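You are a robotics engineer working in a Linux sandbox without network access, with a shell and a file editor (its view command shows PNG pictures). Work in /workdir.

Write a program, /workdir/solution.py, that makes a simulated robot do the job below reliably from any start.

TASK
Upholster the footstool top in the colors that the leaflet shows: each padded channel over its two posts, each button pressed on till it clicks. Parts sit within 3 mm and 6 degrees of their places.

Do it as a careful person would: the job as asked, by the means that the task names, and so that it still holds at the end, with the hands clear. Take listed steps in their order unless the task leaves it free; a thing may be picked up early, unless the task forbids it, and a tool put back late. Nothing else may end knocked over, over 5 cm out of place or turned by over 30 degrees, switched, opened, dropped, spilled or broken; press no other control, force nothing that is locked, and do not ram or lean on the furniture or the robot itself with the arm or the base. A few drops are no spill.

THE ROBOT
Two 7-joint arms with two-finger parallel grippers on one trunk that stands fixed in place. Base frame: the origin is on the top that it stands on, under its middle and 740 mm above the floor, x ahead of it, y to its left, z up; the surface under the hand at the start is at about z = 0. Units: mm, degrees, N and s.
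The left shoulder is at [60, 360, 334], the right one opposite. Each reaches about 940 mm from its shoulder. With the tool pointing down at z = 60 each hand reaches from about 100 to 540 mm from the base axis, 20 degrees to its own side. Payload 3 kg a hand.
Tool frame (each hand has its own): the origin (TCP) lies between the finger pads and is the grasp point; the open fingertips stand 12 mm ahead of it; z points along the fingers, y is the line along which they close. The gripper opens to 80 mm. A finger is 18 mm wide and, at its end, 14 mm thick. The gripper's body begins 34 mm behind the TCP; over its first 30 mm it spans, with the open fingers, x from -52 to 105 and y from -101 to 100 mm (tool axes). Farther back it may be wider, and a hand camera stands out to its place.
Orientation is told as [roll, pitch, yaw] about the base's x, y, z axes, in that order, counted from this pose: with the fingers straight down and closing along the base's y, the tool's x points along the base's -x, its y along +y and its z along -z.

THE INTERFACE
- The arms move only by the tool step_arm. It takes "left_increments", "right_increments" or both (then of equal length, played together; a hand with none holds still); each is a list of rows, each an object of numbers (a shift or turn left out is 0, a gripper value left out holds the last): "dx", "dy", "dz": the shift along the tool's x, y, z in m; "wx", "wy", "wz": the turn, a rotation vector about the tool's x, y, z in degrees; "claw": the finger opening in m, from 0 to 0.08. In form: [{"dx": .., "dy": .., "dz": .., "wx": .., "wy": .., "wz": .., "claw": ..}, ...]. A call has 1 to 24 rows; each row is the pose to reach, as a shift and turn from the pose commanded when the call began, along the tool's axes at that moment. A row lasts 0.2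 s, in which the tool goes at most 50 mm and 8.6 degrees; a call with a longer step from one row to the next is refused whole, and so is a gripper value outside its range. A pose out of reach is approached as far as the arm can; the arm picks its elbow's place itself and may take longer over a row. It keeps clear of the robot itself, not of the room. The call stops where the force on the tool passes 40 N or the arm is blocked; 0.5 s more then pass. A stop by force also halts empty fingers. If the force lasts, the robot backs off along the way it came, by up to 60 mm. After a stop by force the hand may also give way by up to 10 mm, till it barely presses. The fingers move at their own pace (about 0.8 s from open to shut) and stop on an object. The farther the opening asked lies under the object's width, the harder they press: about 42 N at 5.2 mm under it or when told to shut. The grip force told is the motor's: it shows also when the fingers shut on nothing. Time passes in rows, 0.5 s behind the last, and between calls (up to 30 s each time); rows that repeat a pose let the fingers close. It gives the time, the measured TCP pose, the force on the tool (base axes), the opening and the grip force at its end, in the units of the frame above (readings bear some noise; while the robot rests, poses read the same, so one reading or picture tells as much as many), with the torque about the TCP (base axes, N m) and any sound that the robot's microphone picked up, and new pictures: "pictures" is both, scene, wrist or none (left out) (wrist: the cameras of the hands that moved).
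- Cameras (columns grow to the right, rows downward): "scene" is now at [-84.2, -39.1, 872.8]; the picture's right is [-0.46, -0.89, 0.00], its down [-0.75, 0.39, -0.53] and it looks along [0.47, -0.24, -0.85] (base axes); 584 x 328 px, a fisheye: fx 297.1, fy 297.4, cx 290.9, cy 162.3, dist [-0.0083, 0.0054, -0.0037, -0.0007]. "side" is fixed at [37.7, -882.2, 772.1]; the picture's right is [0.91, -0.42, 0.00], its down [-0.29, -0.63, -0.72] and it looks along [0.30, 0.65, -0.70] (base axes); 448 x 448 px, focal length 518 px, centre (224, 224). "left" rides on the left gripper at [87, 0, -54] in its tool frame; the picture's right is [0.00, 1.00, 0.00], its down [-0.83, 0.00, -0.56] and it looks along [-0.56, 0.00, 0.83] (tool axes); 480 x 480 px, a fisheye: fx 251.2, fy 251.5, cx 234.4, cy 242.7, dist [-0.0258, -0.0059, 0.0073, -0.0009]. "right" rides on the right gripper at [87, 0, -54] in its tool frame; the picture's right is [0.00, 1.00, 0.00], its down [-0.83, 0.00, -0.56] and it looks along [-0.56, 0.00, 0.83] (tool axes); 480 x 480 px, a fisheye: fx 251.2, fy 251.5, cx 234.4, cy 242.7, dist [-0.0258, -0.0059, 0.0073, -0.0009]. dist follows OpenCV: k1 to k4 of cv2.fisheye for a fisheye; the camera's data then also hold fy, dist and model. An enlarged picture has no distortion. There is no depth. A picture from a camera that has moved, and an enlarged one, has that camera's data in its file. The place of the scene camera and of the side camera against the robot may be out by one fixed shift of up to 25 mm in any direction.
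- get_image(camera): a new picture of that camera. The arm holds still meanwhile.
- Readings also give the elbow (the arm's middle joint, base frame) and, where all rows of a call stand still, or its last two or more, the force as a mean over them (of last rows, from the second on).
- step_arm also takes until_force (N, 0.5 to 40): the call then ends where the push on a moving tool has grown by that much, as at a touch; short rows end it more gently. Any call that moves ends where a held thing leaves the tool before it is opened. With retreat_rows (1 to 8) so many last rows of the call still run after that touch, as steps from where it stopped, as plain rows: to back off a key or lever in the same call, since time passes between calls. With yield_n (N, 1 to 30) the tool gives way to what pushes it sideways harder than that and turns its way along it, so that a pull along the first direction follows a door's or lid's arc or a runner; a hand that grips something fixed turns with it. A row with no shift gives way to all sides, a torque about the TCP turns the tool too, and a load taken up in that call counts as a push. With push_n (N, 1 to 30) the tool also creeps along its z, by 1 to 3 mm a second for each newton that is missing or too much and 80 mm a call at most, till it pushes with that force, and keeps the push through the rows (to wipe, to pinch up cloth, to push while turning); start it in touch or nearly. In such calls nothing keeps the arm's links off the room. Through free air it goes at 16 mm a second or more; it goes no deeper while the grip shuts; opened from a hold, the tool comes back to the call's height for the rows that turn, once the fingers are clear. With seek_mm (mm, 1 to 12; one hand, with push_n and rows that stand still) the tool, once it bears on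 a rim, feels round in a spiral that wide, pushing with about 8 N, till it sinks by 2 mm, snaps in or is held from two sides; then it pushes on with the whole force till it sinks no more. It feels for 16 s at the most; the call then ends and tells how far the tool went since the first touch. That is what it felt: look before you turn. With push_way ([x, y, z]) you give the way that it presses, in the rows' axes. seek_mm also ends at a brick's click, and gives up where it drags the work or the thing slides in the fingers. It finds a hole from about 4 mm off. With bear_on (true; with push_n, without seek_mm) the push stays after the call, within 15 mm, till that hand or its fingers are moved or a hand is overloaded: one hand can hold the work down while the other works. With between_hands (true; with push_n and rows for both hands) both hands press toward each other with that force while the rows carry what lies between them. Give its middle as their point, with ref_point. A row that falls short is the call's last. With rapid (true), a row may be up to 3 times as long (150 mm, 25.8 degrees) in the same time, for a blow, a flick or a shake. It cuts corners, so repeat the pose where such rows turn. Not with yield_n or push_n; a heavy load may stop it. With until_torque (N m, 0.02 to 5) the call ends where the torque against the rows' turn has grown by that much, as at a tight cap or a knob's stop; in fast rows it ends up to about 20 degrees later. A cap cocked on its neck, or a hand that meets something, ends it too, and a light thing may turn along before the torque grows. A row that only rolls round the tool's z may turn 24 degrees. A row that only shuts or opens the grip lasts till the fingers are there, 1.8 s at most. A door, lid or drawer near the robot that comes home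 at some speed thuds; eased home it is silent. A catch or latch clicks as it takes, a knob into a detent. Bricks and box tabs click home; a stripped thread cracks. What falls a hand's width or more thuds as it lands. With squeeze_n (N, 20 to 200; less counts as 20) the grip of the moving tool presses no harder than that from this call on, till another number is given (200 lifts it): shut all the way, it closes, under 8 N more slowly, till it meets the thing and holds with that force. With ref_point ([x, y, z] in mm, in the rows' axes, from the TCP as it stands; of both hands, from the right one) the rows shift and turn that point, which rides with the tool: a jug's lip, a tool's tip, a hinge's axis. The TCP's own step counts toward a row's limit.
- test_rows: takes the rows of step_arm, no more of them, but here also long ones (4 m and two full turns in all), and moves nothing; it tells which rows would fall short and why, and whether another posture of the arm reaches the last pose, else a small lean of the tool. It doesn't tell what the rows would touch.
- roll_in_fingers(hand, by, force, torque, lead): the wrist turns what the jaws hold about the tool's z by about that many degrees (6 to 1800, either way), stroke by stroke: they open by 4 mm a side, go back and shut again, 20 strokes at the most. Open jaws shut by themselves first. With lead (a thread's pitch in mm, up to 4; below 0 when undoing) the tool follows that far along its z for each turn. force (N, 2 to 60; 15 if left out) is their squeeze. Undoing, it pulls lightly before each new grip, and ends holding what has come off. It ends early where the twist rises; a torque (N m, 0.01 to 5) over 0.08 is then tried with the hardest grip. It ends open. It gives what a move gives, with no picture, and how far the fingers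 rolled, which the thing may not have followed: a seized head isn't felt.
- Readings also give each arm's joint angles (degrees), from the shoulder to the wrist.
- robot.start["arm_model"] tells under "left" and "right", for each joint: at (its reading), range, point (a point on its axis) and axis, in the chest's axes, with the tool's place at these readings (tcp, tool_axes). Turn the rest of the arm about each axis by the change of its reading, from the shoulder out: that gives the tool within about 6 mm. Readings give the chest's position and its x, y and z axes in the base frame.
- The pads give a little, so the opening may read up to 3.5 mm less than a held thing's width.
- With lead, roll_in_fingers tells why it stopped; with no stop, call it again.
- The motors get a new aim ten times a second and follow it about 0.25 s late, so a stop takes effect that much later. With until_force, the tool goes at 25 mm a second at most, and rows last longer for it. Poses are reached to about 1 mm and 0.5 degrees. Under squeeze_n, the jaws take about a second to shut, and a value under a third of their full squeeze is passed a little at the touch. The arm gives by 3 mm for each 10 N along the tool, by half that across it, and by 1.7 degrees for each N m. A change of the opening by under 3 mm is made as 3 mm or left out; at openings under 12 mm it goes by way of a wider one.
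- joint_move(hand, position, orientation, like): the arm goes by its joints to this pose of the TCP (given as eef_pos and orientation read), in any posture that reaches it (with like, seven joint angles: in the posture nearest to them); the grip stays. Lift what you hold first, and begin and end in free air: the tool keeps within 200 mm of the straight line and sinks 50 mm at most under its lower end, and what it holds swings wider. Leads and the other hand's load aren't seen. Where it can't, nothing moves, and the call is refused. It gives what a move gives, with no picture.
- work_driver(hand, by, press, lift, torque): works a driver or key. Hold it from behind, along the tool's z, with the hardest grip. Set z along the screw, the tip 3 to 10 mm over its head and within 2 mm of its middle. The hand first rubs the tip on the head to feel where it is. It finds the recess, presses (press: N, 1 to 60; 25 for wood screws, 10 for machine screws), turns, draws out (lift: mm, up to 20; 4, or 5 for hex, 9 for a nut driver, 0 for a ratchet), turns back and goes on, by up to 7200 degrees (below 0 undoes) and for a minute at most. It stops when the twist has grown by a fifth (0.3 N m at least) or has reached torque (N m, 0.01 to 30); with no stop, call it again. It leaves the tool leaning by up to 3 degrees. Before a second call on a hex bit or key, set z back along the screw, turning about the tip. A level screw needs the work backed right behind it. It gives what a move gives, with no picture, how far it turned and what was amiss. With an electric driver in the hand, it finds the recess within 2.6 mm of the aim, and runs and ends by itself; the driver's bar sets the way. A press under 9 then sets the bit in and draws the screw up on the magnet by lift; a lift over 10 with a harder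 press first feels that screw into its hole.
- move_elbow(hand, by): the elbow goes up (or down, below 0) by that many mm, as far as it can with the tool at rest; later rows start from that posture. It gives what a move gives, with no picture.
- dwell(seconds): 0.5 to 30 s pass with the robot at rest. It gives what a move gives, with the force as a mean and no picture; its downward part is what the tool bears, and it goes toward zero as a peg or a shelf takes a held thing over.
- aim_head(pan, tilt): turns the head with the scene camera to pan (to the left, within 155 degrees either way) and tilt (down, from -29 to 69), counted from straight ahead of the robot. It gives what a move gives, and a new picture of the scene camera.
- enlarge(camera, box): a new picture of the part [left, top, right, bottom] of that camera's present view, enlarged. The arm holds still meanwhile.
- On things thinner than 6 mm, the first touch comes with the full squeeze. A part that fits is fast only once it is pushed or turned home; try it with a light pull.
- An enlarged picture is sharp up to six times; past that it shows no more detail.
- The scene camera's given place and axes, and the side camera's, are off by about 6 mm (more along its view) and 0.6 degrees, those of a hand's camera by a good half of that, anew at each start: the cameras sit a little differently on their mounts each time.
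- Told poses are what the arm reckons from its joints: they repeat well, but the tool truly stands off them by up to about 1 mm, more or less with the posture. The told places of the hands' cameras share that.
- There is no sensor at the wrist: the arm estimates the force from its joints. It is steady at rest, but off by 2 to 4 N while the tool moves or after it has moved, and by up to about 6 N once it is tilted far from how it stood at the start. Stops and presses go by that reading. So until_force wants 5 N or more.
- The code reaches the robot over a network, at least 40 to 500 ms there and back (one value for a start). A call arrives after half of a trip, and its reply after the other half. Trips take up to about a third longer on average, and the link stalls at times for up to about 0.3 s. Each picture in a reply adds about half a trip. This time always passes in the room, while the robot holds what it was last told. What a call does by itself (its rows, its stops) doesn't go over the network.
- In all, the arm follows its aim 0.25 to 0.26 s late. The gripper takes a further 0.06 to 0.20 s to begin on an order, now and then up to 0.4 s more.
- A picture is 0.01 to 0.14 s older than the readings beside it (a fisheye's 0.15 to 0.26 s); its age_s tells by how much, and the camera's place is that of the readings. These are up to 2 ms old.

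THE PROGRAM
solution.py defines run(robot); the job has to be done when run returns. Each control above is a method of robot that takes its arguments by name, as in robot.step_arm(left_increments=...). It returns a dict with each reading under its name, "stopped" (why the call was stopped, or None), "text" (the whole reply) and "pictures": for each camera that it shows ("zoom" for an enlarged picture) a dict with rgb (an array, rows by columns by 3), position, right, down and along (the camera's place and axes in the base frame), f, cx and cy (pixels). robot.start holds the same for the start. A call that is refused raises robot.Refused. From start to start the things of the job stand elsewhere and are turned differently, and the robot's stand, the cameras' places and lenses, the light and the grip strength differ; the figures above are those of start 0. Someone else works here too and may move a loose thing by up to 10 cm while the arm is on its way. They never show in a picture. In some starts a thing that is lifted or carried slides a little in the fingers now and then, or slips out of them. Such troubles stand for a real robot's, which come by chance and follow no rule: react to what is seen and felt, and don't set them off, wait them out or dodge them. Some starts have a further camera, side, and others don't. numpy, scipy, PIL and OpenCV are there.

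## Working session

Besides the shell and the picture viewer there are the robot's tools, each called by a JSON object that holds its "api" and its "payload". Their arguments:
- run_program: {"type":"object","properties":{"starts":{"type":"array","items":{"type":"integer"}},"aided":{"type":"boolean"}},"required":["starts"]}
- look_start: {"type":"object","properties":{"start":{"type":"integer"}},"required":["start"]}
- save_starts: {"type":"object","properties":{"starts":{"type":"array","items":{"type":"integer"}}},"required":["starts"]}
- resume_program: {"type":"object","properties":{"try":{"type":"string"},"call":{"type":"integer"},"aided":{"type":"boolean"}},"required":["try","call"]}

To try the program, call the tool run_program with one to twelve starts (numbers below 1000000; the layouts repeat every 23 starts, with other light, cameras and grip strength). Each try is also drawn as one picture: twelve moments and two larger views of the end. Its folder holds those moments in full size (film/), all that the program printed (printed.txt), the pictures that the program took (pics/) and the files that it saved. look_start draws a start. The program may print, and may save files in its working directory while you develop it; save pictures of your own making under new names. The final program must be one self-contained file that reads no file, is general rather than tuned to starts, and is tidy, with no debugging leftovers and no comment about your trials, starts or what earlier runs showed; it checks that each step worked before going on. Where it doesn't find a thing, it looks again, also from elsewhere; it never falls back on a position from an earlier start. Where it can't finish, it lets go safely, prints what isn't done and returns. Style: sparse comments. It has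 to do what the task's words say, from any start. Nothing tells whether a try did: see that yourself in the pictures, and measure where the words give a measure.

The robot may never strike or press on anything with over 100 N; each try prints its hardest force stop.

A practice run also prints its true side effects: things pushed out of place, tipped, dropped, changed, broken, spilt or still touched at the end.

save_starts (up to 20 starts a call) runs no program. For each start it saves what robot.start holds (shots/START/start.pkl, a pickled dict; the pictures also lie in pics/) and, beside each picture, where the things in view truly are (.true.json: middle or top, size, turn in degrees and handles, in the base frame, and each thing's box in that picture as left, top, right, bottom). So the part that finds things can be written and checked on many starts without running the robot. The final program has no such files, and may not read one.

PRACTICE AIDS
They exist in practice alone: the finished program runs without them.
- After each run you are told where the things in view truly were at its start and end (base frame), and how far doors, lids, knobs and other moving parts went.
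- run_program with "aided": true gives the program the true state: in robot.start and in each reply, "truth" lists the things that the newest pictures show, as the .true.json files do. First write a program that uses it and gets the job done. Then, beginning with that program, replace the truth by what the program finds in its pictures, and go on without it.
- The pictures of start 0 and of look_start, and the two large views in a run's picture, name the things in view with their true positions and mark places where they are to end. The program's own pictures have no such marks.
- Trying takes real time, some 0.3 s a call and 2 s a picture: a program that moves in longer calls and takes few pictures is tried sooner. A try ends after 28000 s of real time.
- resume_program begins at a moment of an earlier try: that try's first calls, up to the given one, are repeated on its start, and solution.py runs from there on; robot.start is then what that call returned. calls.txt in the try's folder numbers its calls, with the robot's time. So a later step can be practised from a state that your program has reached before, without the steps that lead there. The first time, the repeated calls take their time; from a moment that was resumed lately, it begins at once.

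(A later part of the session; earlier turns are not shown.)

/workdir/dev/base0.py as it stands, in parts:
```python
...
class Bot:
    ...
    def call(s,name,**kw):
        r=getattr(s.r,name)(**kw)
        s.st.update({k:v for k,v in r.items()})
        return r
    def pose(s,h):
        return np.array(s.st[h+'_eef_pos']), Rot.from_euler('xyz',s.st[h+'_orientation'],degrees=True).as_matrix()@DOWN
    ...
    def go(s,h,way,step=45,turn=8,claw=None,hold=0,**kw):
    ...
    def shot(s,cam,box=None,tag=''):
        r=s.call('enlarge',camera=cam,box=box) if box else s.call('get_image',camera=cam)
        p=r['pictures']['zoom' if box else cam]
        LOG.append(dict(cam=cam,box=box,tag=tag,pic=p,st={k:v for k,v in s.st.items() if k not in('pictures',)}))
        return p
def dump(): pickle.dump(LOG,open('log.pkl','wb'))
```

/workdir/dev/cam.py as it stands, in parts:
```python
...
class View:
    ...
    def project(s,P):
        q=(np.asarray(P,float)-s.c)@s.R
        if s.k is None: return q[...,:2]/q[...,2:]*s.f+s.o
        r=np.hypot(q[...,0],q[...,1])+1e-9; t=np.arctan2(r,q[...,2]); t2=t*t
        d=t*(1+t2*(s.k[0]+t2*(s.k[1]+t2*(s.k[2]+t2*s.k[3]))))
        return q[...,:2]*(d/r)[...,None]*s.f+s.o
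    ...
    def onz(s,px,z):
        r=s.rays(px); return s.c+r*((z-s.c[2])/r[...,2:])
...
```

View /workdir/v/a.png

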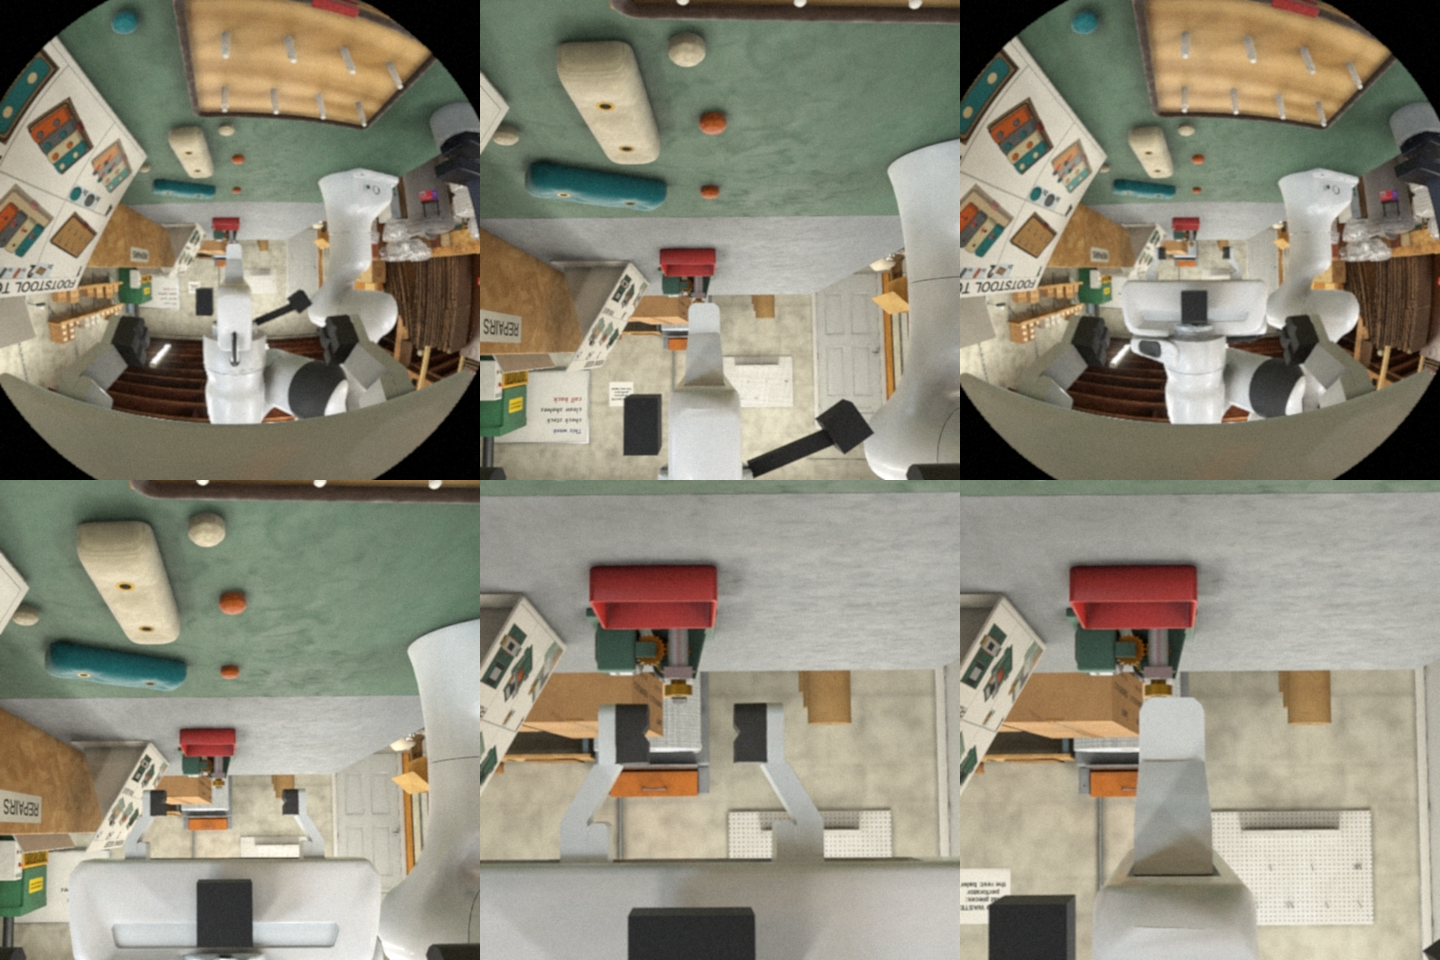

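```bash
cd /workdir; cat > dev/m1.py <<'E'
import sys; sys.path.insert(0,'/workdir/dev')
from cam import *
from scipy.optimize import least_squares
L=pickle.load(open('/workdir/runs/004_start20/log.pkl','rb'))[:12]
DOWN=np.diag([-1.,1.,-1.])
def rz(d): return Rot.from_euler('z',d,degrees=True).as_matrix()
def posts(x,y,yaw,a,b,z): return np.array([[(i-1.5)*a,j*b,0] for i in range(4) for j in(-1,1)])@rz(yaw).T+[x,y,z]
obs=[]
def ortho(v,c,half,res,z):
    g=np.arange(-half,half+1e-6,res); X,Y=np.meshgrid(c[0]+g,c[1]+g)
    px=v.project(np.dstack([X,Y,np.full_like(X,z)])).astype(np.float32)
    return cv2.remap(v.rgb,px[...,0],px[...,1],cv2.INTER_CUBIC),g
tiles=[]
for n,l in enumerate(L):
    v=View(l['pic']); row=[]
    for k,P in enumerate(posts(274,-26,-2,57,45,50)):
        im,g=ortho(v,P,14,.25,50)
        b=im[...,2].astype(np.float32)
        s=cv2.GaussianBlur(b,(0,0),6)-cv2.GaussianBlur(b,(0,0),14)*.5
        j,i=np.unravel_index(s.argmax(),s.shape)
        t=im[...,::-1].copy()
        if b.min()>0:
            obs.append((n,k,v.project([P[0]+g[i],P[1]+g[j],50]))); cv2.circle(t,(int(i),int(j)),10,(0,0,255),1)
        row.append(t)
    tiles.append(np.vstack(row))
cv2.imwrite('/workdir/v/a.png',np.hstack(tiles))
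V=[View(l['pic']) for l in L]
T=[(np.array(l['st']['right_eef_pos']),Rot.from_euler('xyz',l['st']['right_orientation'],degrees=True).as_matrix()@DOWN) for l in L]
C0=[(v.c.copy(),v.R.copy()) for v in V]
for (c,R),(p,Q) in zip(C0,T): print(np.round(Q.T@(c-p),2),np.round(Q.T@R[:,2],4))
def res(x):
    for v,(c,R) in zip(V,C0): v.c=c+R@x[6:9]; v.R=R@Rot.from_rotvec(x[9:12],degrees=True).as_matrix()
    P=posts(*x[:6]); return np.concatenate([V[n].onz(px,x[5])[:2]-P[k][:2] for n,k,px in obs])
r=least_squares(res,[274,-26,-2,57,45,50,0,0,0,0,0,0],loss='soft_l1',f_scale=.3)
print(np.round(r.x,2),np.median(abs(r.fun)))
e=r.fun.reshape(-1,2)
for n in range(12): print(n,np.round(np.median(e[[o[0]==n for o in obs]],0),2),np.round(np.std(e[[o[0]==n for o in obs]],0),2))
pickle.dump((V,r.x),open('/workdir/v/cal20.pkl','wb'))
E
python3 dev/m1.py
```

```text
[ 8.69e+01  5.00e-02 -5.45e+01] [-5.632e-01  6.000e-04  8.263e-01]
[ 8.69e+01  5.00e-02 -5.45e+01] [-5.632e-01  5.000e-04  8.263e-01]
[ 86.4    0.25 -54.7 ] [-5.631e-01  5.000e-04  8.264e-01]
[ 86.4    0.25 -54.7 ] [-5.631e-01  5.000e-04  8.264e-01]
[ 86.4    0.35 -54.7 ] [-5.622e-01 -6.000e-04  8.270e-01]
[ 86.5    0.35 -54.7 ] [-5.622e-01 -8.000e-04  8.270e-01]
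[ 86.4  -0.1 -54.8] [-5.619e-01  1.000e-04  8.272e-01]
[ 86.3  -0.1 -54.8] [-5.621e-01  1.000e-04  8.271e-01]
[ 86.56   0.13 -54.4 ] [-0.5627 -0.      0.8267]
[ 86.56   0.13 -54.4 ] [-0.5627 -0.      0.8267]
[ 86.75  -0.11 -54.5 ] [-0.5638  0.0012  0.8259]
[ 86.75  -0.11 -54.5 ] [-0.5641  0.0013  0.8257]
[ 2.7357e+02 -2.6240e+01 -1.0800e+00  5.6000e+01  4.1580e+01 -6.8000e+00
 -1.0400e+00 -3.4550e+01  4.7170e+01 -2.1000e-01  7.6000e-01 -5.0000e-01] 0.2048880044486907
0 [-0.31  0.01] [0.14 0.34]
1 [0.27 0.31] [0.15 0.08]
2 [-0.08  0.03] [0.19 0.25]
3 [0.28 0.25] [0.07 0.17]
4 [-0.02  0.18] [0.23 0.28]
5 [-0.07  0.1 ] [0.06 0.02]
6 [ 0.39 -0.16] [0.3  0.23]
7 [-0.17  0.23] [0.14 0.14]
8 [ 0.28 -0.01] [0.32 0.14]
9 [-0.22 -0.06] [0.04 0.08]
10 [-0.17 -0.17] [0.28 0.19]
11 [ 0.09 -0.19] [0.17 0.12]
```

View /workdir/v/a.png

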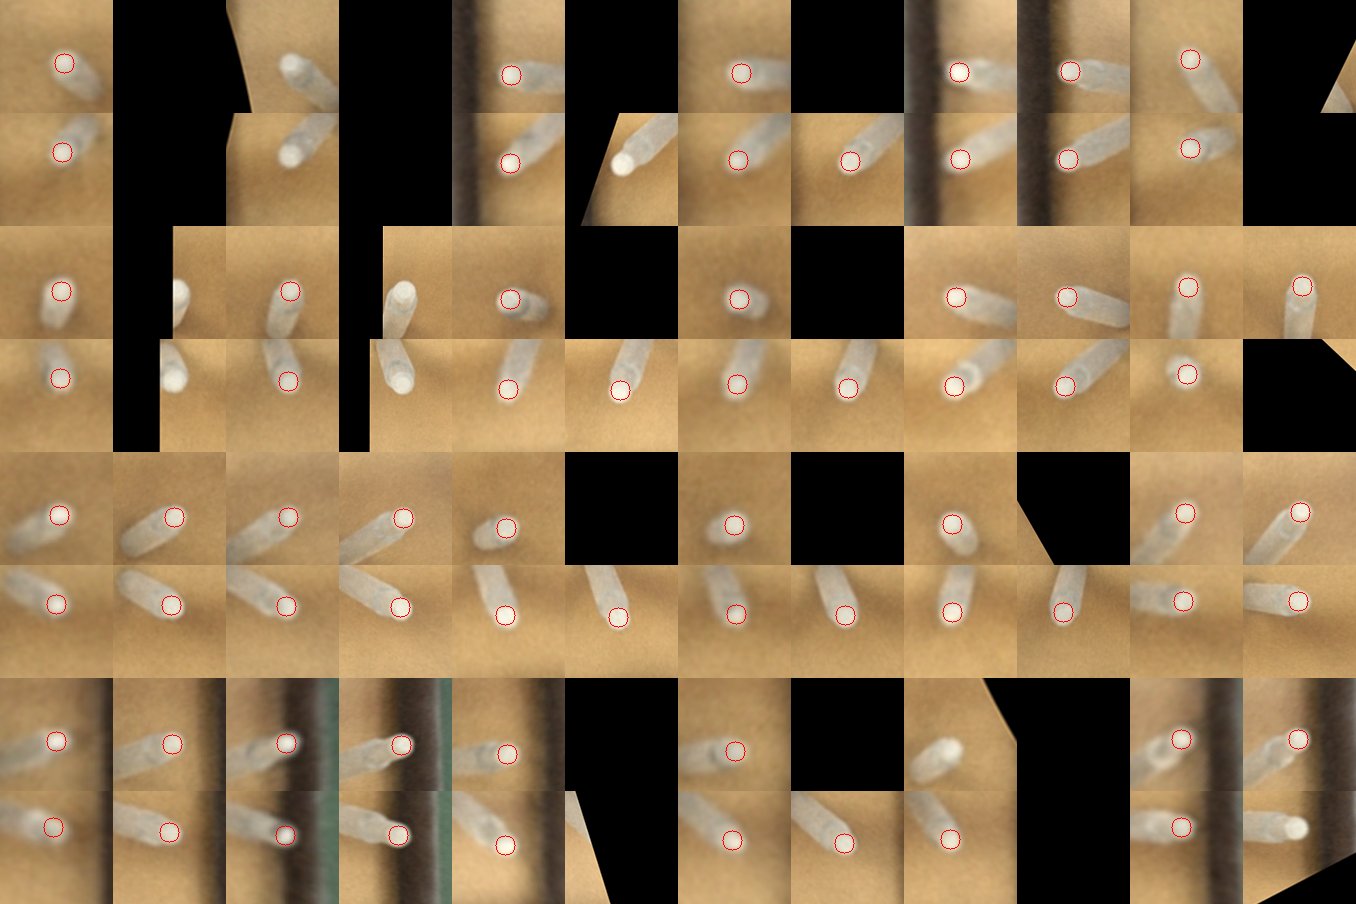

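```bash
cd /workdir; sed -i 's/P=posts(\*x\[:6\]); return np.concatenate(\[V\[n\].onz(px,x\[5\])/P=posts(*x[:5],50); return np.concatenate([V[n].onz(px,50)/' dev/m1.py; cat >> dev/m1.py <<'E'
x=r.x; res(x); B=rz(x[2]); c=np.array([x[0],x[1],0])
rows=[]
for n,cen in((1,(115,-85)),(3,(115,-85)),(5,(0,85)),(9,(120,-85)),(11,(120,-85)),(11,(0,-90)),(4,(0,-90)),(1,(0,-90))):
    v=V[n]; col=[]
    for z in (10,20):
        g=np.arange(-30,30,.25); X,Y=np.meshgrid(cen[0]+g,cen[1]+g)
        px=v.project(np.dstack([X,Y,np.full_like(X,z)])@B.T+c).astype(np.float32)
        im=cv2.remap(v.rgb,px[...,0],px[...,1],cv2.INTER_CUBIC)[...,::-1].copy()
        im=np.clip(255*(im/255.)**.7,0,255).astype(np.uint8)
        for a in (-128.5,128.5,-20,20): 
            u=int((a-cen[0]+30)*4); cv2.line(im,(u,0),(u,240),(255,255,0),1)
        for a in (-100.5,100.5): 
            u=int((a-cen[1]+30)*4); cv2.line(im,(0,u),(240,u),(255,255,0),1)
        col.append(im)
    rows.append(np.vstack(col))
cv2.imwrite('/workdir/v/a.png',np.hstack(rows))
E
python3 dev/m1.py | tail -14 | head -3
```

```text
[ 2.7341e+02 -2.6310e+01 -2.4400e+00  5.6080e+01  4.1640e+01  4.6680e+01
 -1.1000e-01 -2.5300e+00 -1.0000e-02 -2.1000e-01 -1.0000e-02  6.3000e-01] 0.2016062179481608
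0 [-0.23 -0.04] [0.16 0.35]
```

View /workdir/v/a.png

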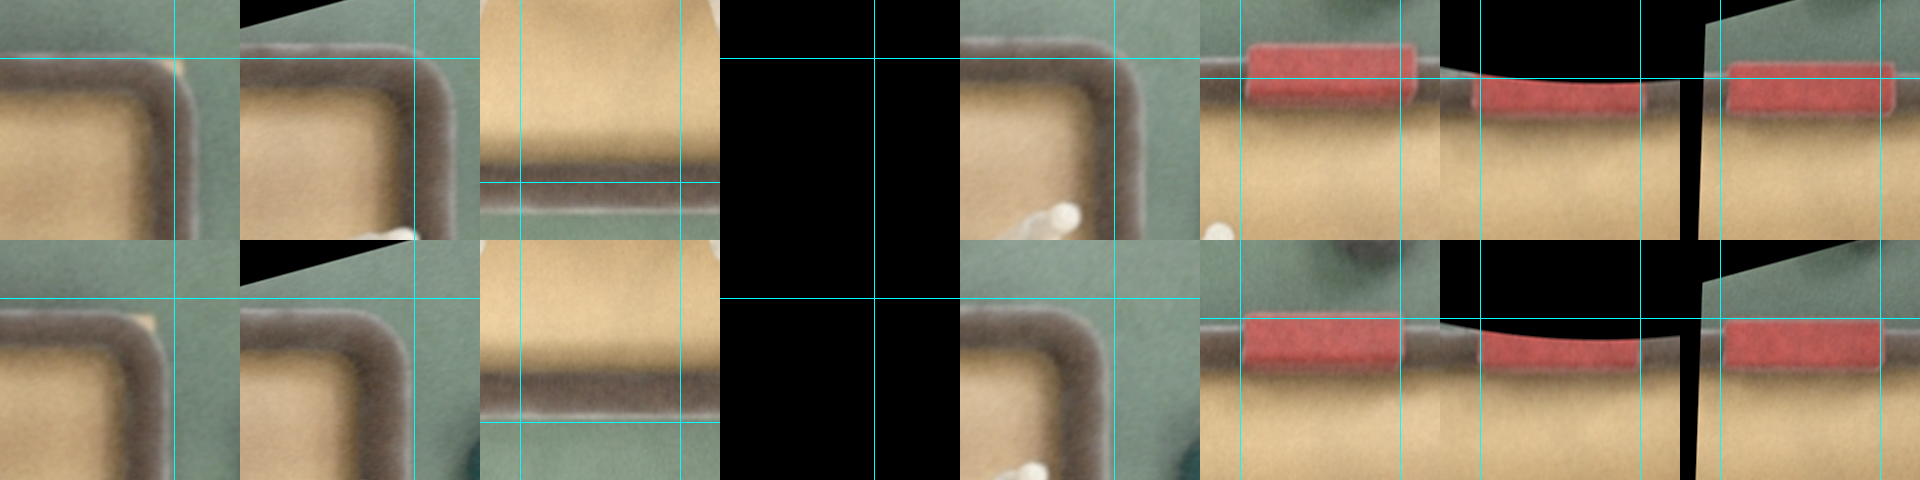

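```bash
cd /workdir; cat dev/base0.py > solution.py; cat >> solution.py <<'E'
def tr(b,near):
    r=b.call('get_image',camera='right')
    for t in r['truth']:
        if np.hypot(t['centre'][0]-near[0],t['centre'][1]-near[1])<70: print('   ',{k:v for k,v in t.items() if k not in('box',)})
def extra(r): print('   ',[l for l in r['text'].split('\n') if not l.startswith(('left_','right_','chest','head','time'))],r['right_grasp_force'],r['right_torque'])
def run(robot):
    b=Bot(robot); h='right'
    p,_=b.pose('left'); b.go('left',[((p[0],p[1],380),0),((400,450,380),0)])
    b.go(h,[((527,-407,200),40),((527,-407,120),96)],hold=2); b.shot(h)
    b.go(h,[((527,-407,60),96)],hold=2); b.shot(h)
    b.go(h,[((527,-407,30),96)],step=10,hold=2); b.shot(h)
    extra(b.go(h,[((527,-407,30),96)],hold=3,claw=0)); b.shot(h); b.shot(h,[120,150,360,390])
    b.go(h,[((527,-407,120),96)],hold=2); b.shot(h); b.shot(h,[120,150,360,390]); tr(b,(527,-407))
    c=np.array([273.4,-26.3,0])+rz(-2.44)@[28,0,0]
    b.go(h,[(c+[0,0,120],87.56)],hold=2); b.shot(h)
    b.go(h,[(c+[0,0,88],87.56)],hold=2); b.shot(h); tr(b,c)
    for z in (76,70,60,50,44):
        extra(b.go(h,[(c+[0,0,z],87.56)],step=3,hold=2,until_force=8))
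    b.shot(h); tr(b,c)
    p,R=b.pose(h); b.go(h,[(p,R)],hold=3,claw=66); b.go(h,[(c+[0,0,120],87.56)],hold=2); b.shot(h); b.shot(h,[120,100,360,340]);tr(b,c)
    b.go(h,[((446,-98,120),45)],claw=45); b.go(h,[((446,-98,50),45)],hold=2); b.shot(h)
    b.go(h,[((446,-98,15),45)],step=10,hold=2); b.shot(h,[174,280,294,400])
    extra(b.go(h,[((446,-98,15),45)],hold=3,claw=0));  b.shot(h,[174,280,294,400])
    b.go(h,[((446,-98,120),45)],hold=2);  b.shot(h,[174,280,294,400]); tr(b,(446,-98))
    c=np.array([273.4,-26.3,0])+rz(-2.44)@[28,41.7,0]
    b.go(h,[(c+[0,0,120],45)],hold=2); b.shot(h)
    b.go(h,[(c+[0,0,72],45)],hold=2); b.shot(h); b.shot(h,[174,250,294,370]); tr(b,c)
    for f in (6,10,15,25):
        extra(b.go(h,[(c+[0,0,52],45)],step=1.5,hold=2,until_force=f)); tr(b,c)
    b.shot(h,[174,250,294,370])
    p,R=b.pose(h); b.go(h,[(p,R)],hold=3,claw=40); b.go(h,[(c+[0,0,100],45)],hold=2); b.shot(h); b.shot(h,[120,120,360,360]);tr(b,c)
    dump()
E
```

```text
(no output)
```

{"api": "run_program", "payload": {"starts": [20], "aided": true}}

```text
start 20: the program ran to its end; ended at 68 s after 61 calls; force stops 0; side effects: none; picture: runs/007_start20/film.png
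truly, at the start (base frame, mm): footstool board middle [274.0, -26.0, 25.0], turned -2.0 degrees; padded channel middle [481.0, 404.0, 16.0], turned -118.0 degrees; padded channel middle [423.0, 202.0, 16.0], turned -177.0 degrees; padded channel middle [527.0, -407.0, 16.0], turned 6.0 degrees; padded channel middle [289.0, -340.0, 16.0], turned 21.0 degrees; covered button middle [542.0, 261.0, 7.0], turned -89.0 degrees; covered button middle [361.0, 123.0, 7.0], turned 12.0 degrees; covered button middle [342.0, 446.0, 7.0], turned 126.0 degrees; covered button middle [341.0, 239.0, 7.0], turned 80.0 degrees; covered button middle [433.0, -246.0, 7.0], turned 77.0 degrees; covered button middle [446.0, -98.0, 7.0], turned -38.0 degrees; covered button middle [438.0, -348.0, 7.0], turned 45.0 degrees; covered button middle [286.0, -169.0, 7.0], turned 53.0 degrees; leaflet middle [616.0, -2.0, 133.0], turned -89.0 degrees; wiring chart middle [861.0, 0.0, 195.0], turned 90.0 degrees
truly, at the end (base frame, mm): footstool board middle [274.0, -26.0, 25.0], turned -2.0 degrees; padded channel middle [481.0, 404.0, 16.0], turned -118.0 degrees; padded channel middle [423.0, 202.0, 16.0], turned -177.0 degrees; padded channel middle [302.0, -28.0, 30.0], turned -2.0 degrees; padded channel middle [289.0, -340.0, 16.0], turned 21.0 degrees; covered button middle [542.0, 261.0, 7.0], turned -89.0 degrees; covered button middle [361.0, 123.0, 7.0], turned 12.0 degrees; covered button middle [342.0, 446.0, 7.0], turned 126.0 degrees; covered button middle [341.0, 239.0, 7.0], turned 80.0 degrees; covered button middle [433.0, -246.0, 7.0], turned 77.0 degrees; covered button middle [303.0, 14.0, 51.0], turned -29.0 degrees; covered button middle [438.0, -348.0, 7.0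], turned 45.0 degrees; covered button middle [286.0, -169.0, 7.0], turned 53.0 degrees; leaflet middle [616.0, -2.0, 133.0], turned -89.0 degrees
on', 'centre': [303.0, 14.0, 51.0], 'size': [26.0, 26.0, 14.0], 'yaw': -29.0, 'tilt': 1, 'foot_top_z': [44.0, 58.0]}
STOP stopped in row 6 (right hand): the force on the tool changed by as much as was asked; the commanded pose now lies on the row's line, as far along as the tool got
right -> [303.1  14.2  52. ] [303.5, 14.5, 58.4] [0.0, -0.1, 45.2] [-0.2, -0.2, 1.9] 24.6 [30.1, 19.2, 22.4, 145.7, -24.3, 17.8, 29.5] 59.9
    ["right joints allow a turn about the tool's z of: [150.0, -270.0]", "stopped in row 6 (right hand): the force on the tool changed by as much as was asked; the commanded pose now lies on the row's line, as far along as the tool got"] 39.9 [0.05, -0.01, 0.12]
    {'name': 'footstool board', 'centre': [274.0, -26.0, 25.0], 'size': [257.0, 201.0, 50.0], 'yaw': -2.0, 'tilt': 0, 'foot_top_z': [0.0, 50.0]}
    {'name': 'padded channel', 'centre': [302.0, -28.0, 30.0], 'size': [54.0, 170.0, 32.0], 'yaw': -2.0, 'tilt': 0, 'foot_top_z': [14.0, 46.0]}
    {'name': 'covered button', 'centre': [303.0, 14.0, 51.0], 'size': [26.0, 26.0, 14.0], 'yaw': -29.0, 'tilt': 1, 'foot_top_z': [44.0, 58.0]}
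right -> [303.1  14.2  52. ] [303.6, 14.6, 58.3] [0.0, -0.2, 45.2] [-3.3, -5.3, 18.6] 24.6 [30.2, 19.2, 22.3, 145.7, -24.4, 17.8, 29.6] 62.4
    ["right joints allow a turn about the tool's z of: [150.0, -270.0]"] 39.8 [0.01, 0.05, 0.12]
    {'name': 'footstool board', 'centre': [274.0, -26.0, 25.0], 'size': [257.0, 201.0, 50.0], 'yaw': -2.0, 'tilt': 0, 'foot_top_z': [0.0, 50.0]}
    {'name': 'padded channel', 'centre': [302.0, -28.0, 30.0], 'size': [54.0, 170.0, 32.0], 'yaw': -2.0, 'tilt': 0, 'foot_top_z': [14.0, 46.0]}
    {'name': 'covered button', 'centre': [303.0, 14.0, 51.0], 'size': [26.0, 26.0, 14.0], 'yaw': -29.0, 'tilt': 1, 'foot_top_z': [44.0, 58.0]}
right -> [303.6  14.6  58.3] [303.6, 14.6, 58.4] [0.0, -0.1, 45.2] [-0.4, -0.6, -0.1] 39.5 [30.1, 19.2, 22.4, 145.7, -24.3, 17.9, 29.4] 65.4
right -> [303.1  14.2 100. ] [302.7, 13.8, 93.1] [0.0, -0.1, 44.7] [0.1, 1.1, 1.6] 39.5 [25.8, 12.8, 28.4, 147.3, -16.5, 22.0, 24.2] 66.8
    {'name': 'footstool board', 'centre': [274.0, -26.0, 25.0], 'size': [257.0, 201.0, 50.0], 'yaw': -2.0, 'tilt': 0, 'foot_top_z': [0.0, 50.0]}
    {'name': 'padded channel', 'centre': [302.0, -28.0, 30.0], 'size': [54.0, 170.0, 32.0], 'yaw': -2.0, 'tilt': 0, 'foot_top_z': [14.0, 46.0]}
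    {'name': 'covered button', 'centre': [303.0, 14.0, 51.0], 'size': [26.0, 26.0, 14.0], 'yaw': -29.0, 'tilt': 0, 'foot_top_z': [44.0, 58.0]}
```

```bash
cd /workdir; d=$(ls -d runs/* | tail -1); cut -c1-330 $d/printed.txt | grep -v "footstool board"; python3 - <<E
import sys; sys.path.insert(0,'/workdir/dev')
from cam import *
L=pickle.load(open('$d/log.pkl','rb'))
ims=[l['pic']['rgb'][:,:,::-1] for l in L]; print(len(ims))
cv2.imwrite('v/a.png',np.vstack([np.hstack([ims[k] for k in r]) for r in ((0,1,5,6),(7,8,9,11),(13,15,18,21))]))
E
```

```text
left -> [400. 450. 380.] [399.8, 449.6, 380.2] [-0.1, 0.0, -0.1] [-0.2, 0.8, 1.2] 80.0 [9.2, -40.0, -20.1, 146.2, -13.3, 72.5, -2.5] 3.6
right -> [ 527. -407.  120.] [527.1, -407.8, 120.2] [-0.1, 0.0, 96.0] [-0.3, -0.4, 1.1] 80.0 [-10.1, 9.6, 4.0, 143.5, -1.5, 26.9, -100.7] 7.2
right -> [ 527. -407.   60.] [526.7, -406.7, 59.9] [-0.1, 0.0, 95.9] [-0.9, -0.1, 2.1] 80.0 [-9.5, 19.2, 3.2, 142.5, -3.4, 18.3, -99.2] 9.1
right -> [ 527. -407.   30.] [526.4, -406.8, 30.2] [-0.1, 0.0, 95.9] [-0.9, -1.5, 0.6] 80.0 [-9.1, 24.3, 2.6, 141.3, -4.3, 14.4, -98.5] 11.2
right -> [ 527. -407.   30.] [527.5, -407.0, 30.3] [0.4, -0.1, 95.9] [-1.3, -1.2, 1.3] 52.9 [-9.2, 24.4, 2.7, 140.8, -4.2, 15.3, -98.6] 13.6
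    ["right joints allow a turn about the tool's z of: [270.0, -150.0]"] 39.6 [0.28, -0.06, 0.04]
right -> [ 527. -407.  120.] [526.8, -406.7, 119.2] [0.0, 0.0, 95.9] [-1.1, -1.2, -0.2] 52.9 [-11.2, 9.7, 5.2, 143.6, -1.9, 26.8, -100.3] 15.8
    {'name': 'padded channel', 'centre': [527.0, -407.0, 106.0], 'size': [54.0, 170.0, 32.0], 'yaw': 6.0, 'tilt': 0, 'foot_top_z': [89.0, 122.0]}
right -> [301.4 -27.5 120. ] [299.0, -28.5, 119.2] [0.0, 0.0, 88.0] [-0.3, 0.4, 0.2] 52.9 [19.6, 2.5, 33.9, 154.8, -3.6, 23.2, -31.2] 20.1
right -> [301.4 -27.5  88. ] [301.7, -28.1, 87.6] [-0.1, 0.0, 87.4] [-1.9, 0.5, 1.3] 52.9 [21.0, 9.7, 29.7, 153.6, -15.4, 18.6, -22.4] 21.8
    {'name': 'padded channel', 'centre': [302.0, -28.0, 74.0], 'size': [54.0, 170.0, 32.0], 'yaw': -2.0, 'tilt': 0, 'foot_top_z': [57.0, 90.0]}
right -> [301.4 -27.5  76. ] [301.0, -27.7, 76.5] [-0.1, 0.0, 87.4] [0.3, -0.9, 0.2] 52.9 [22.7, 12.0, 27.3, 153.2, -19.3, 17.0, -19.4] 24.4
    ["right joints allow a turn about the tool's z of: [200.0, -220.0]"] 40.2 [0.15, -0.14, 0.08]
right -> [301.4 -27.5  70. ] [301.3, -27.1, 69.9] [0.0, 0.1, 88.0] [-1.0, -0.9, 0.8] 52.9 [23.7, 13.4, 25.9, 152.7, -21.4, 16.3, -18.3] 26.1
    ["right joints allow a turn about the tool's z of: [200.0, -220.0]"] 39.8 [0.21, -0.13, 0.01]
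right -> [301.4 -27.5  60. ] [301.3, -27.2, 60.1] [0.0, 0.1, 87.4] [-0.7, -1.2, -1.5] 52.9 [25.5, 15.3, 23.5, 152.2, -24.2, 15.1, -15.8] 28.1
    ["right joints allow a turn about the tool's z of: [200.0, -220.0]"] 40.1 [0.33, 0.02, 0.18]
right -> [301.4 -27.5  50. ] [301.7, -27.8, 50.0] [0.0, 0.1, 87.4] [-1.0, 0.0, 1.0] 52.9 [27.3, 17.3, 20.9, 151.6, -27.0, 13.7, -13.7] 30.0
    ["right joints allow a turn about the tool's z of: [200.0, -220.0]"] 39.6 [0.09, -0.16, 0.07]
right -> [301.4 -27.5  44. ] [301.8, -27.9, 44.3] [0.1, -0.1, 87.4] [-1.7, -0.6, 2.2] 52.9 [28.1, 18.4, 19.8, 151.3, -28.1, 12.8, -13.0] 31.8
    ["right joints allow a turn about the tool's z of: [200.0, -220.0]"] 39.8 [0.0, -0.11, 0.2]
    {'name': 'padded channel', 'centre': [302.0, -28.0, 30.0], 'size': [54.0, 170.0, 32.0], 'yaw': -2.0, 'tilt': 0, 'foot_top_z': [14.0, 46.0]}
right -> [301.8 -27.9  44.3] [301.8, -27.9, 44.3] [0.1, -0.1, 87.4] [-1.7, -0.5, 2.0] 65.9 [28.1, 18.4, 19.8, 151.3, -28.1, 12.8, -13.0] 34.2
right -> [301.4 -27.5 120. ] [300.5, -27.1, 119.1] [0.0, -0.2, 87.9] [-1.0, -0.8, 0.4] 65.9 [16.6, 2.9, 36.7, 154.5, -4.1, 23.1, -30.9] 35.7
    {'name': 'padded channel', 'centre': [302.0, -28.0, 30.0], 'size': [54.0, 170.0, 32.0], 'yaw': -2.0, 'tilt': 0, 'foot_top_z': [14.0, 46.0]}
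right -> [446. -98. 120.] [447.3, -99.1, 120.4] [-0.2, 0.0, 44.8] [0.0, -0.2, 1.5] 44.9 [10.2, 10.0, 22.6, 143.9, -8.8, 27.1, -4.4] 38.9
right -> [446. -98.  50.] [444.4, -97.2, 50.3] [0.1, -0.1, 45.3] [-0.1, -1.3, 1.2] 44.9 [14.7, 21.6, 16.3, 142.2, -19.2, 17.8, 3.0] 40.4
right -> [446. -98.  15.] [446.5, -98.8, 15.1] [0.2, 0.0, 44.8] [-1.0, -0.7, 2.2] 44.9 [18.0, 27.7, 11.9, 140.0, -22.7, 13.9, 5.9] 42.7
right -> [446. -98.  15.] [446.3, -97.6, 14.7] [-0.1, 0.4, 44.8] [-0.8, 0.2, 1.0] 24.8 [18.6, 27.7, 11.6, 139.8, -22.9, 14.5, 6.3] 44.6
    ["right joints allow a turn about the tool's z of: [180.0, -250.0]"] 40.4 [0.04, -0.13, 0.21]
right -> [446. -98. 120.] [445.5, -98.0, 120.2] [-0.2, -0.2, 45.3] [-0.4, -0.3, 1.2] 24.8 [9.6, 10.0, 23.4, 144.2, -9.1, 26.7, -4.4] 46.7
    {'name': 'covered button', 'centre': [445.0, -98.0, 113.0], 'size': [26.0, 26.0, 14.0], 'yaw': -37.0, 'tilt': 1, 'foot_top_z': [105.0, 120.0]}
right -> [303.1  14.2 120. ] [302.5, 14.0, 120.2] [0.0, 0.0, 45.1] [-0.5, -0.4, 0.6] 24.8 [23.8, 7.9, 31.8, 147.8, -9.4, 25.8, 18.7] 49.6
right -> [303.1  14.2  72. ] [303.4, 15.1, 72.1] [0.0, 0.0, 45.1] [0.1, -1.6, 1.2] 24.6 [28.1, 16.8, 25.1, 146.2, -21.2, 19.7, 27.2] 51.5
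    {'name': 'padded channel', 'centre': [302.0, -28.0, 30.0], 'size': [54.0, 170.0, 32.0], 'yaw': -2.0, 'tilt': 0, 'foot_top_z': [14.0, 46.0]}
    {'name': 'covered button', 'centre': [303.0, 14.0, 65.0], 'size': [26.0, 26.0, 14.0], 'yaw': -29.0, 'tilt': 0, 'foot_top_z': [58.0, 72.0]}
STOP stopped in row 12 (right hand): the force on the tool changed by as much as was asked; the commanded pose now lies on the row's line, as far along as the tool got
right -> [303.1  14.2  52. ] [303.5, 14.6, 58.4] [0.0, 0.1, 44.6] [-0.1, 0.1, 2.4] 24.6 [30.0, 19.2, 22.5, 145.6, -23.9, 18.1, 29.7] 55.6
    ["right joints allow a turn about the tool's z of: [150.0, -270.0]", "stopped in row 12 (right hand): the force on the tool changed by as much as was asked; the commanded pose now lies on the row's line, as far along as the tool got"] 40.0 [0.16, -0.03, 0.13]
    {'name': 'padded channel', 'centre': [302.0, -28.0, 30.0], 'size': [54.0, 170.0, 32.0], 'yaw': -2.0, 'tilt': 0, 'foot_top_z': [14.0, 46.0]}
    {'name': 'covered button', 'centre': [303.0, 14.0, 51.0], 'size': [26.0, 26.0, 14.0], 'yaw': -29.0, 'tilt': 0, 'foot_top_z': [44.0, 58.0]}
STOP stopped in row 4 (right hand): the force on the tool changed by as much as was asked; the commanded pose now lies on the row's line, as far along as the tool got
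right -> [303.1  14.2  52. ] [303.5, 14.5, 58.4] [0.0, -0.1, 44.7] [-0.7, 0.1, 1.9] 24.6 [30.2, 19.2, 22.3, 145.7, -24.2, 17.8, 29.9] 57.6
    ["right joints allow a turn about the tool's z of: [150.0, -270.0]", "stopped in row 4 (right hand): the force on the tool changed by as much as was asked; the commanded pose now lies on the row's line, as far along as the tool got"] 39.1 [-0.01, -0.25, 0.25]
    {'name': 'padded channel', 'centre': [302.0, -28.0, 30.0], 'size': [54.0, 170.0, 32.0], 'yaw': -2.0, 'tilt': 0, 'foot_top_z': [14.0, 46.0]}
    {'name': 'covered button', 'centre': [303.0, 14.0, 51.0], 'size': [26.0, 26.0, 14.0], 'yaw': -29.0, 'tilt': 1, 'foot_top_z': [44.0, 58.0]}
STOP stopped in row 6 (right hand): the force on the tool changed by as much as was asked; the commanded pose now lies on the row's line, as far along as the tool got
right -> [303.1  14.2  52. ] [303.5, 14.5, 58.4] [0.0, -0.1, 45.2] [-0.2, -0.2, 1.9] 24.6 [30.1, 19.2, 22.4, 145.7, -24.3, 17.8, 29.5] 59.9
    ["right joints allow a turn about the tool's z of: [150.0, -270.0]", "stopped in row 6 (right hand): the force on the tool changed by as much as was asked; the commanded pose now lies on the row's line, as far along as the tool got"] 39.9 [0.05, -0.01, 0.12]
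    {'name': 'padded channel', 'centre': [302.0, -28.0, 30.0], 'size': [54.0, 170.0, 32.0], 'yaw': -2.0, 'tilt': 0, 'foot_top_z': [14.0, 46.0]}
    {'name': 'covered button', 'centre': [303.0, 14.0, 51.0], 'size': [26.0, 26.0, 14.0], 'yaw': -29.0, 'tilt': 1, 'foot_top_z': [44.0, 58.0]}
right -> [303.1  14.2  52. ] [303.6, 14.6, 58.3] [0.0, -0.2, 45.2] [-3.3, -5.3, 18.6] 24.6 [30.2, 19.2, 22.3, 145.7, -24.4, 17.8, 29.6] 62.4
    ["right joints allow a turn about the tool's z of: [150.0, -270.0]"] 39.8 [0.01, 0.05, 0.12]
    {'name': 'padded channel', 'centre': [302.0, -28.0, 30.0], 'size': [54.0, 170.0, 32.0], 'yaw': -2.0, 'tilt': 0, 'foot_top_z': [14.0, 46.0]}
    {'name': 'covered button', 'centre': [303.0, 14.0, 51.0], 'size': [26.0, 26.0, 14.0], 'yaw': -29.0, 'tilt': 1, 'foot_top_z': [44.0, 58.0]}
right -> [303.6  14.6  58.3] [303.6, 14.6, 58.4] [0.0, -0.1, 45.2] [-0.4, -0.6, -0.1] 39.5 [30.1, 19.2, 22.4, 145.7, -24.3, 17.9, 29.4] 65.4
right -> [303.1  14.2 100. ] [302.7, 13.8, 93.1] [0.0, -0.1, 44.7] [0.1, 1.1, 1.6] 39.5 [25.8, 12.8, 28.4, 147.3, -16.5, 22.0, 24.2] 66.8
    {'name': 'padded channel', 'centre': [302.0, -28.0, 30.0], 'size': [54.0, 170.0, 32.0], 'yaw': -2.0, 'tilt': 0, 'foot_top_z': [14.0, 46.0]}
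    {'name': 'covered button', 'centre': [303.0, 14.0, 51.0], 'size': [26.0, 26.0, 14.0], 'yaw': -29.0, 'tilt': 0, 'foot_top_z': [44.0, 58.0]}
22
```

View /workdir/v/a.png

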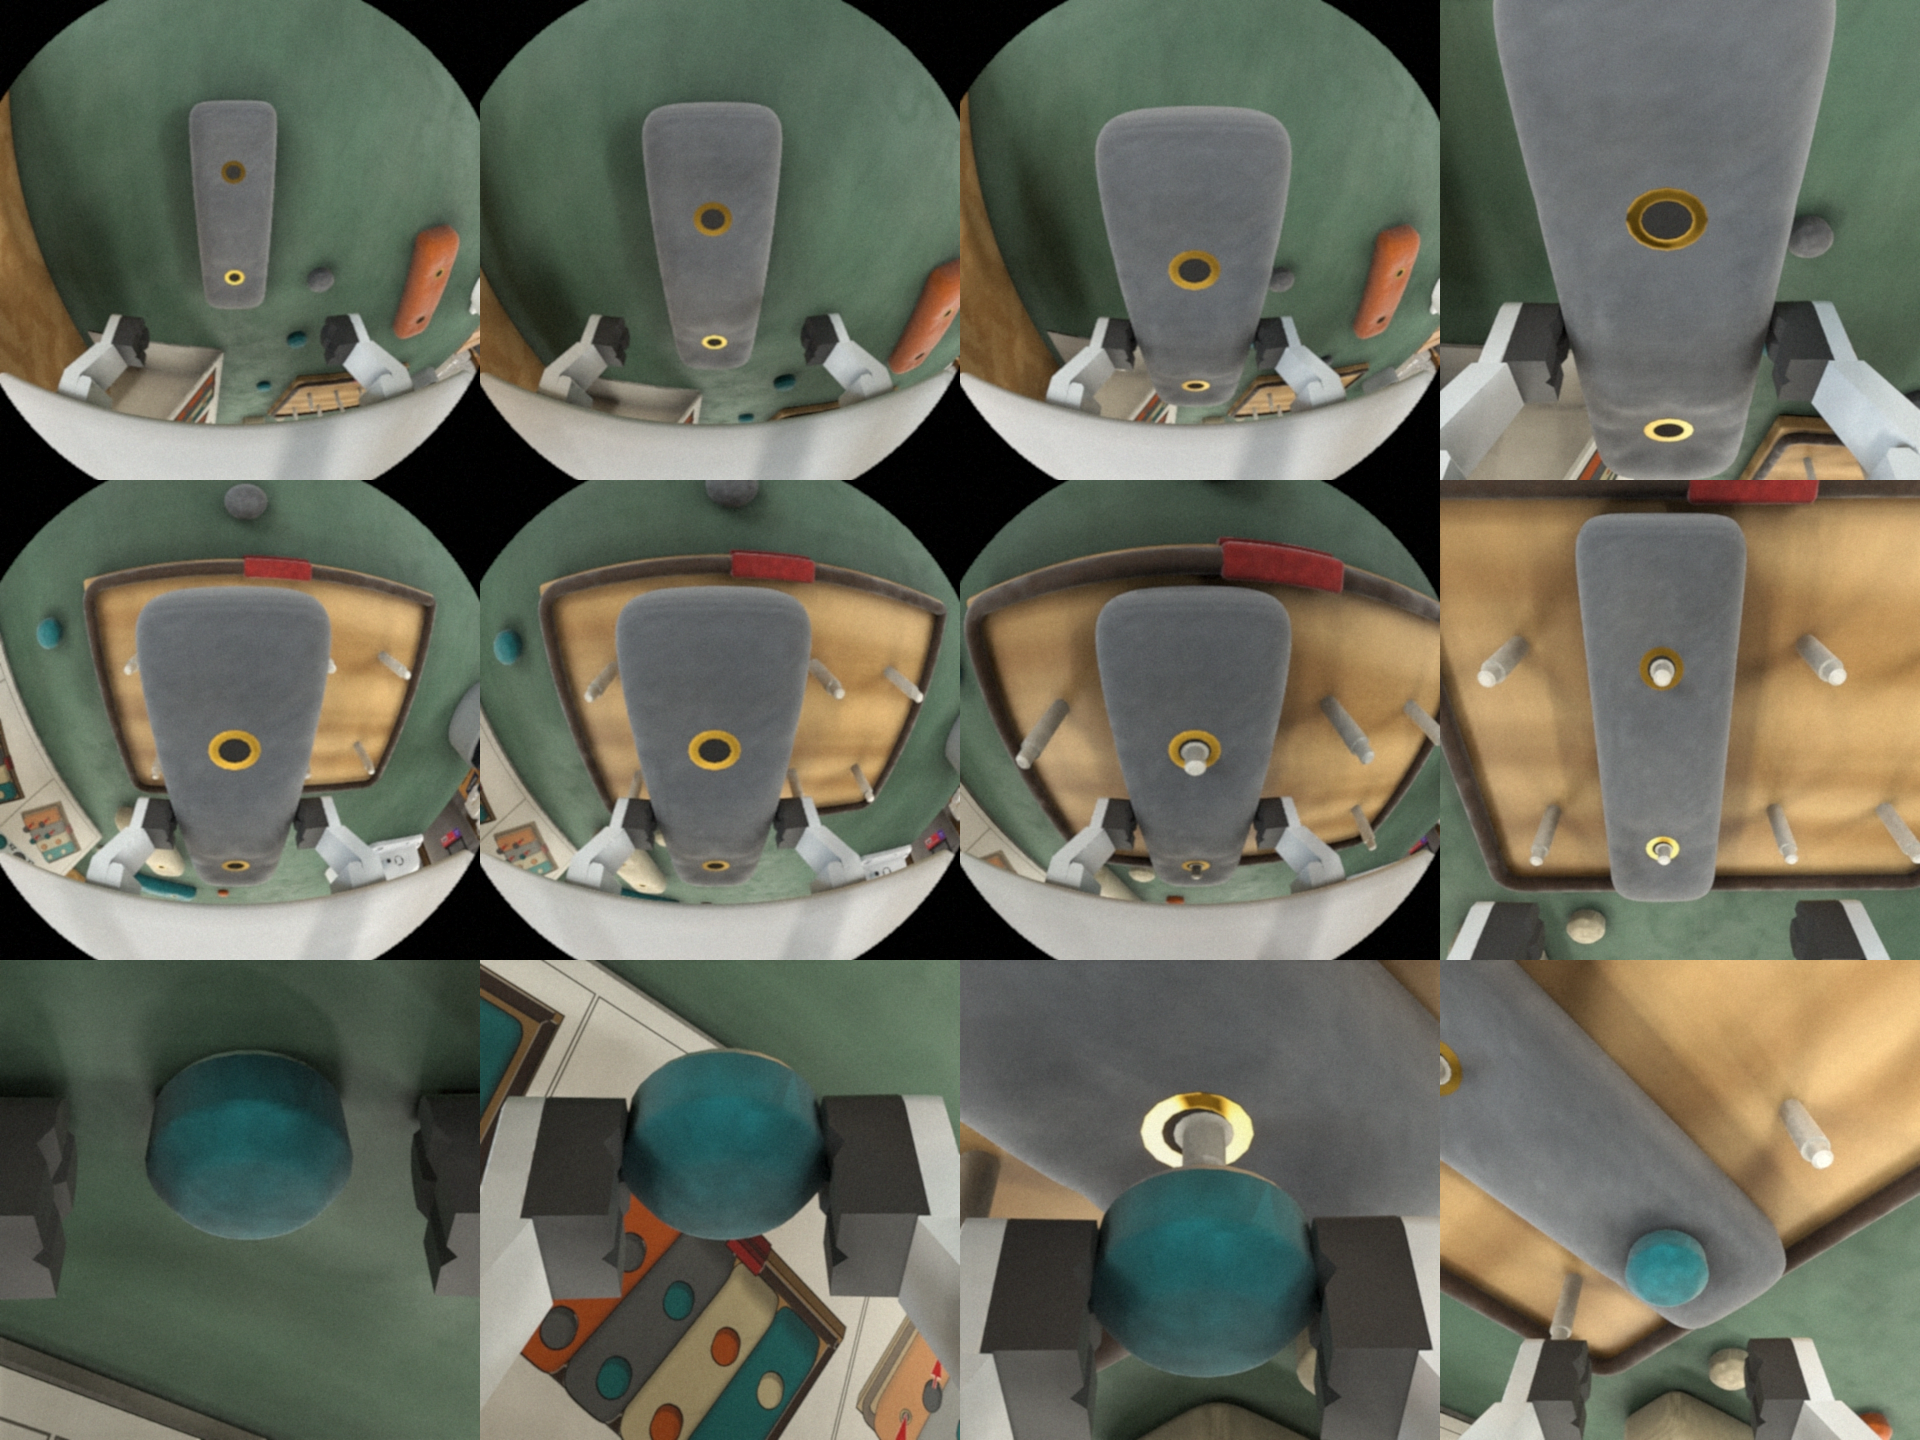

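```bash
cd /workdir; tail -4 runs/007_start20/calls.txt; cat dev/base0.py > solution.py; cat >> solution.py <<'E'
def tr(b,near):
    r=b.call('get_image',camera='right')
    for t in r['truth']:
        if np.hypot(t['centre'][0]-near[0],t['centre'][1]-near[1])<20: print('   ',{k:v for k,v in t.items() if k not in('box',)})
def extra(r): print('   ',[l for l in r['text'].split('\n') if not l.startswith(('left_','right_','chest','head','time','right joints'))],[k for k in r if not k.startswith(('left','right'))])
def run(robot):
    b=Bot(robot); h='right'
    c=np.array([273.4,-26.3,0])+rz(-2.44)@[28,41.7,0]
    b.go(h,[(c+[0,0,85],45)],hold=4,claw=0)
    extra(b.go(h,[(c+[0,0,60],45)],step=2,until_force=6)); tr(b,c)
    for f in (8,12,16,20,25,30):
        r=b.call('step_arm',right_increments=[dict(dz=0.)]*8,push_n=f); print(f,r['right_eef_pos'],r['right_contact_force']); extra(r); tr(b,c)
    extra(b.go(h,[(c+[0,0,100],45)],step=10)); tr(b,c)
    b.go(h,[(c+[0,0,85],45)],hold=4,claw=45)
    b.go(h,[(c+[0,0,60],45)],step=5,hold=2); b.go(h,[(c+[0,0,60],45)],hold=4,claw=0)
    extra(b.go(h,[(c+[0,0,70],45)],step=1,until_force=10)); tr(b,c)
    b.go(h,[b.pose(h)],hold=4,claw=45);b.go(h,[(c+[0,0,100],45)]); tr(b,c)
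E
```

```text
58 66.8 s step_arm
59 67.0 s get_image
60 67.4 s enlarge
61 67.7 s get_image
```

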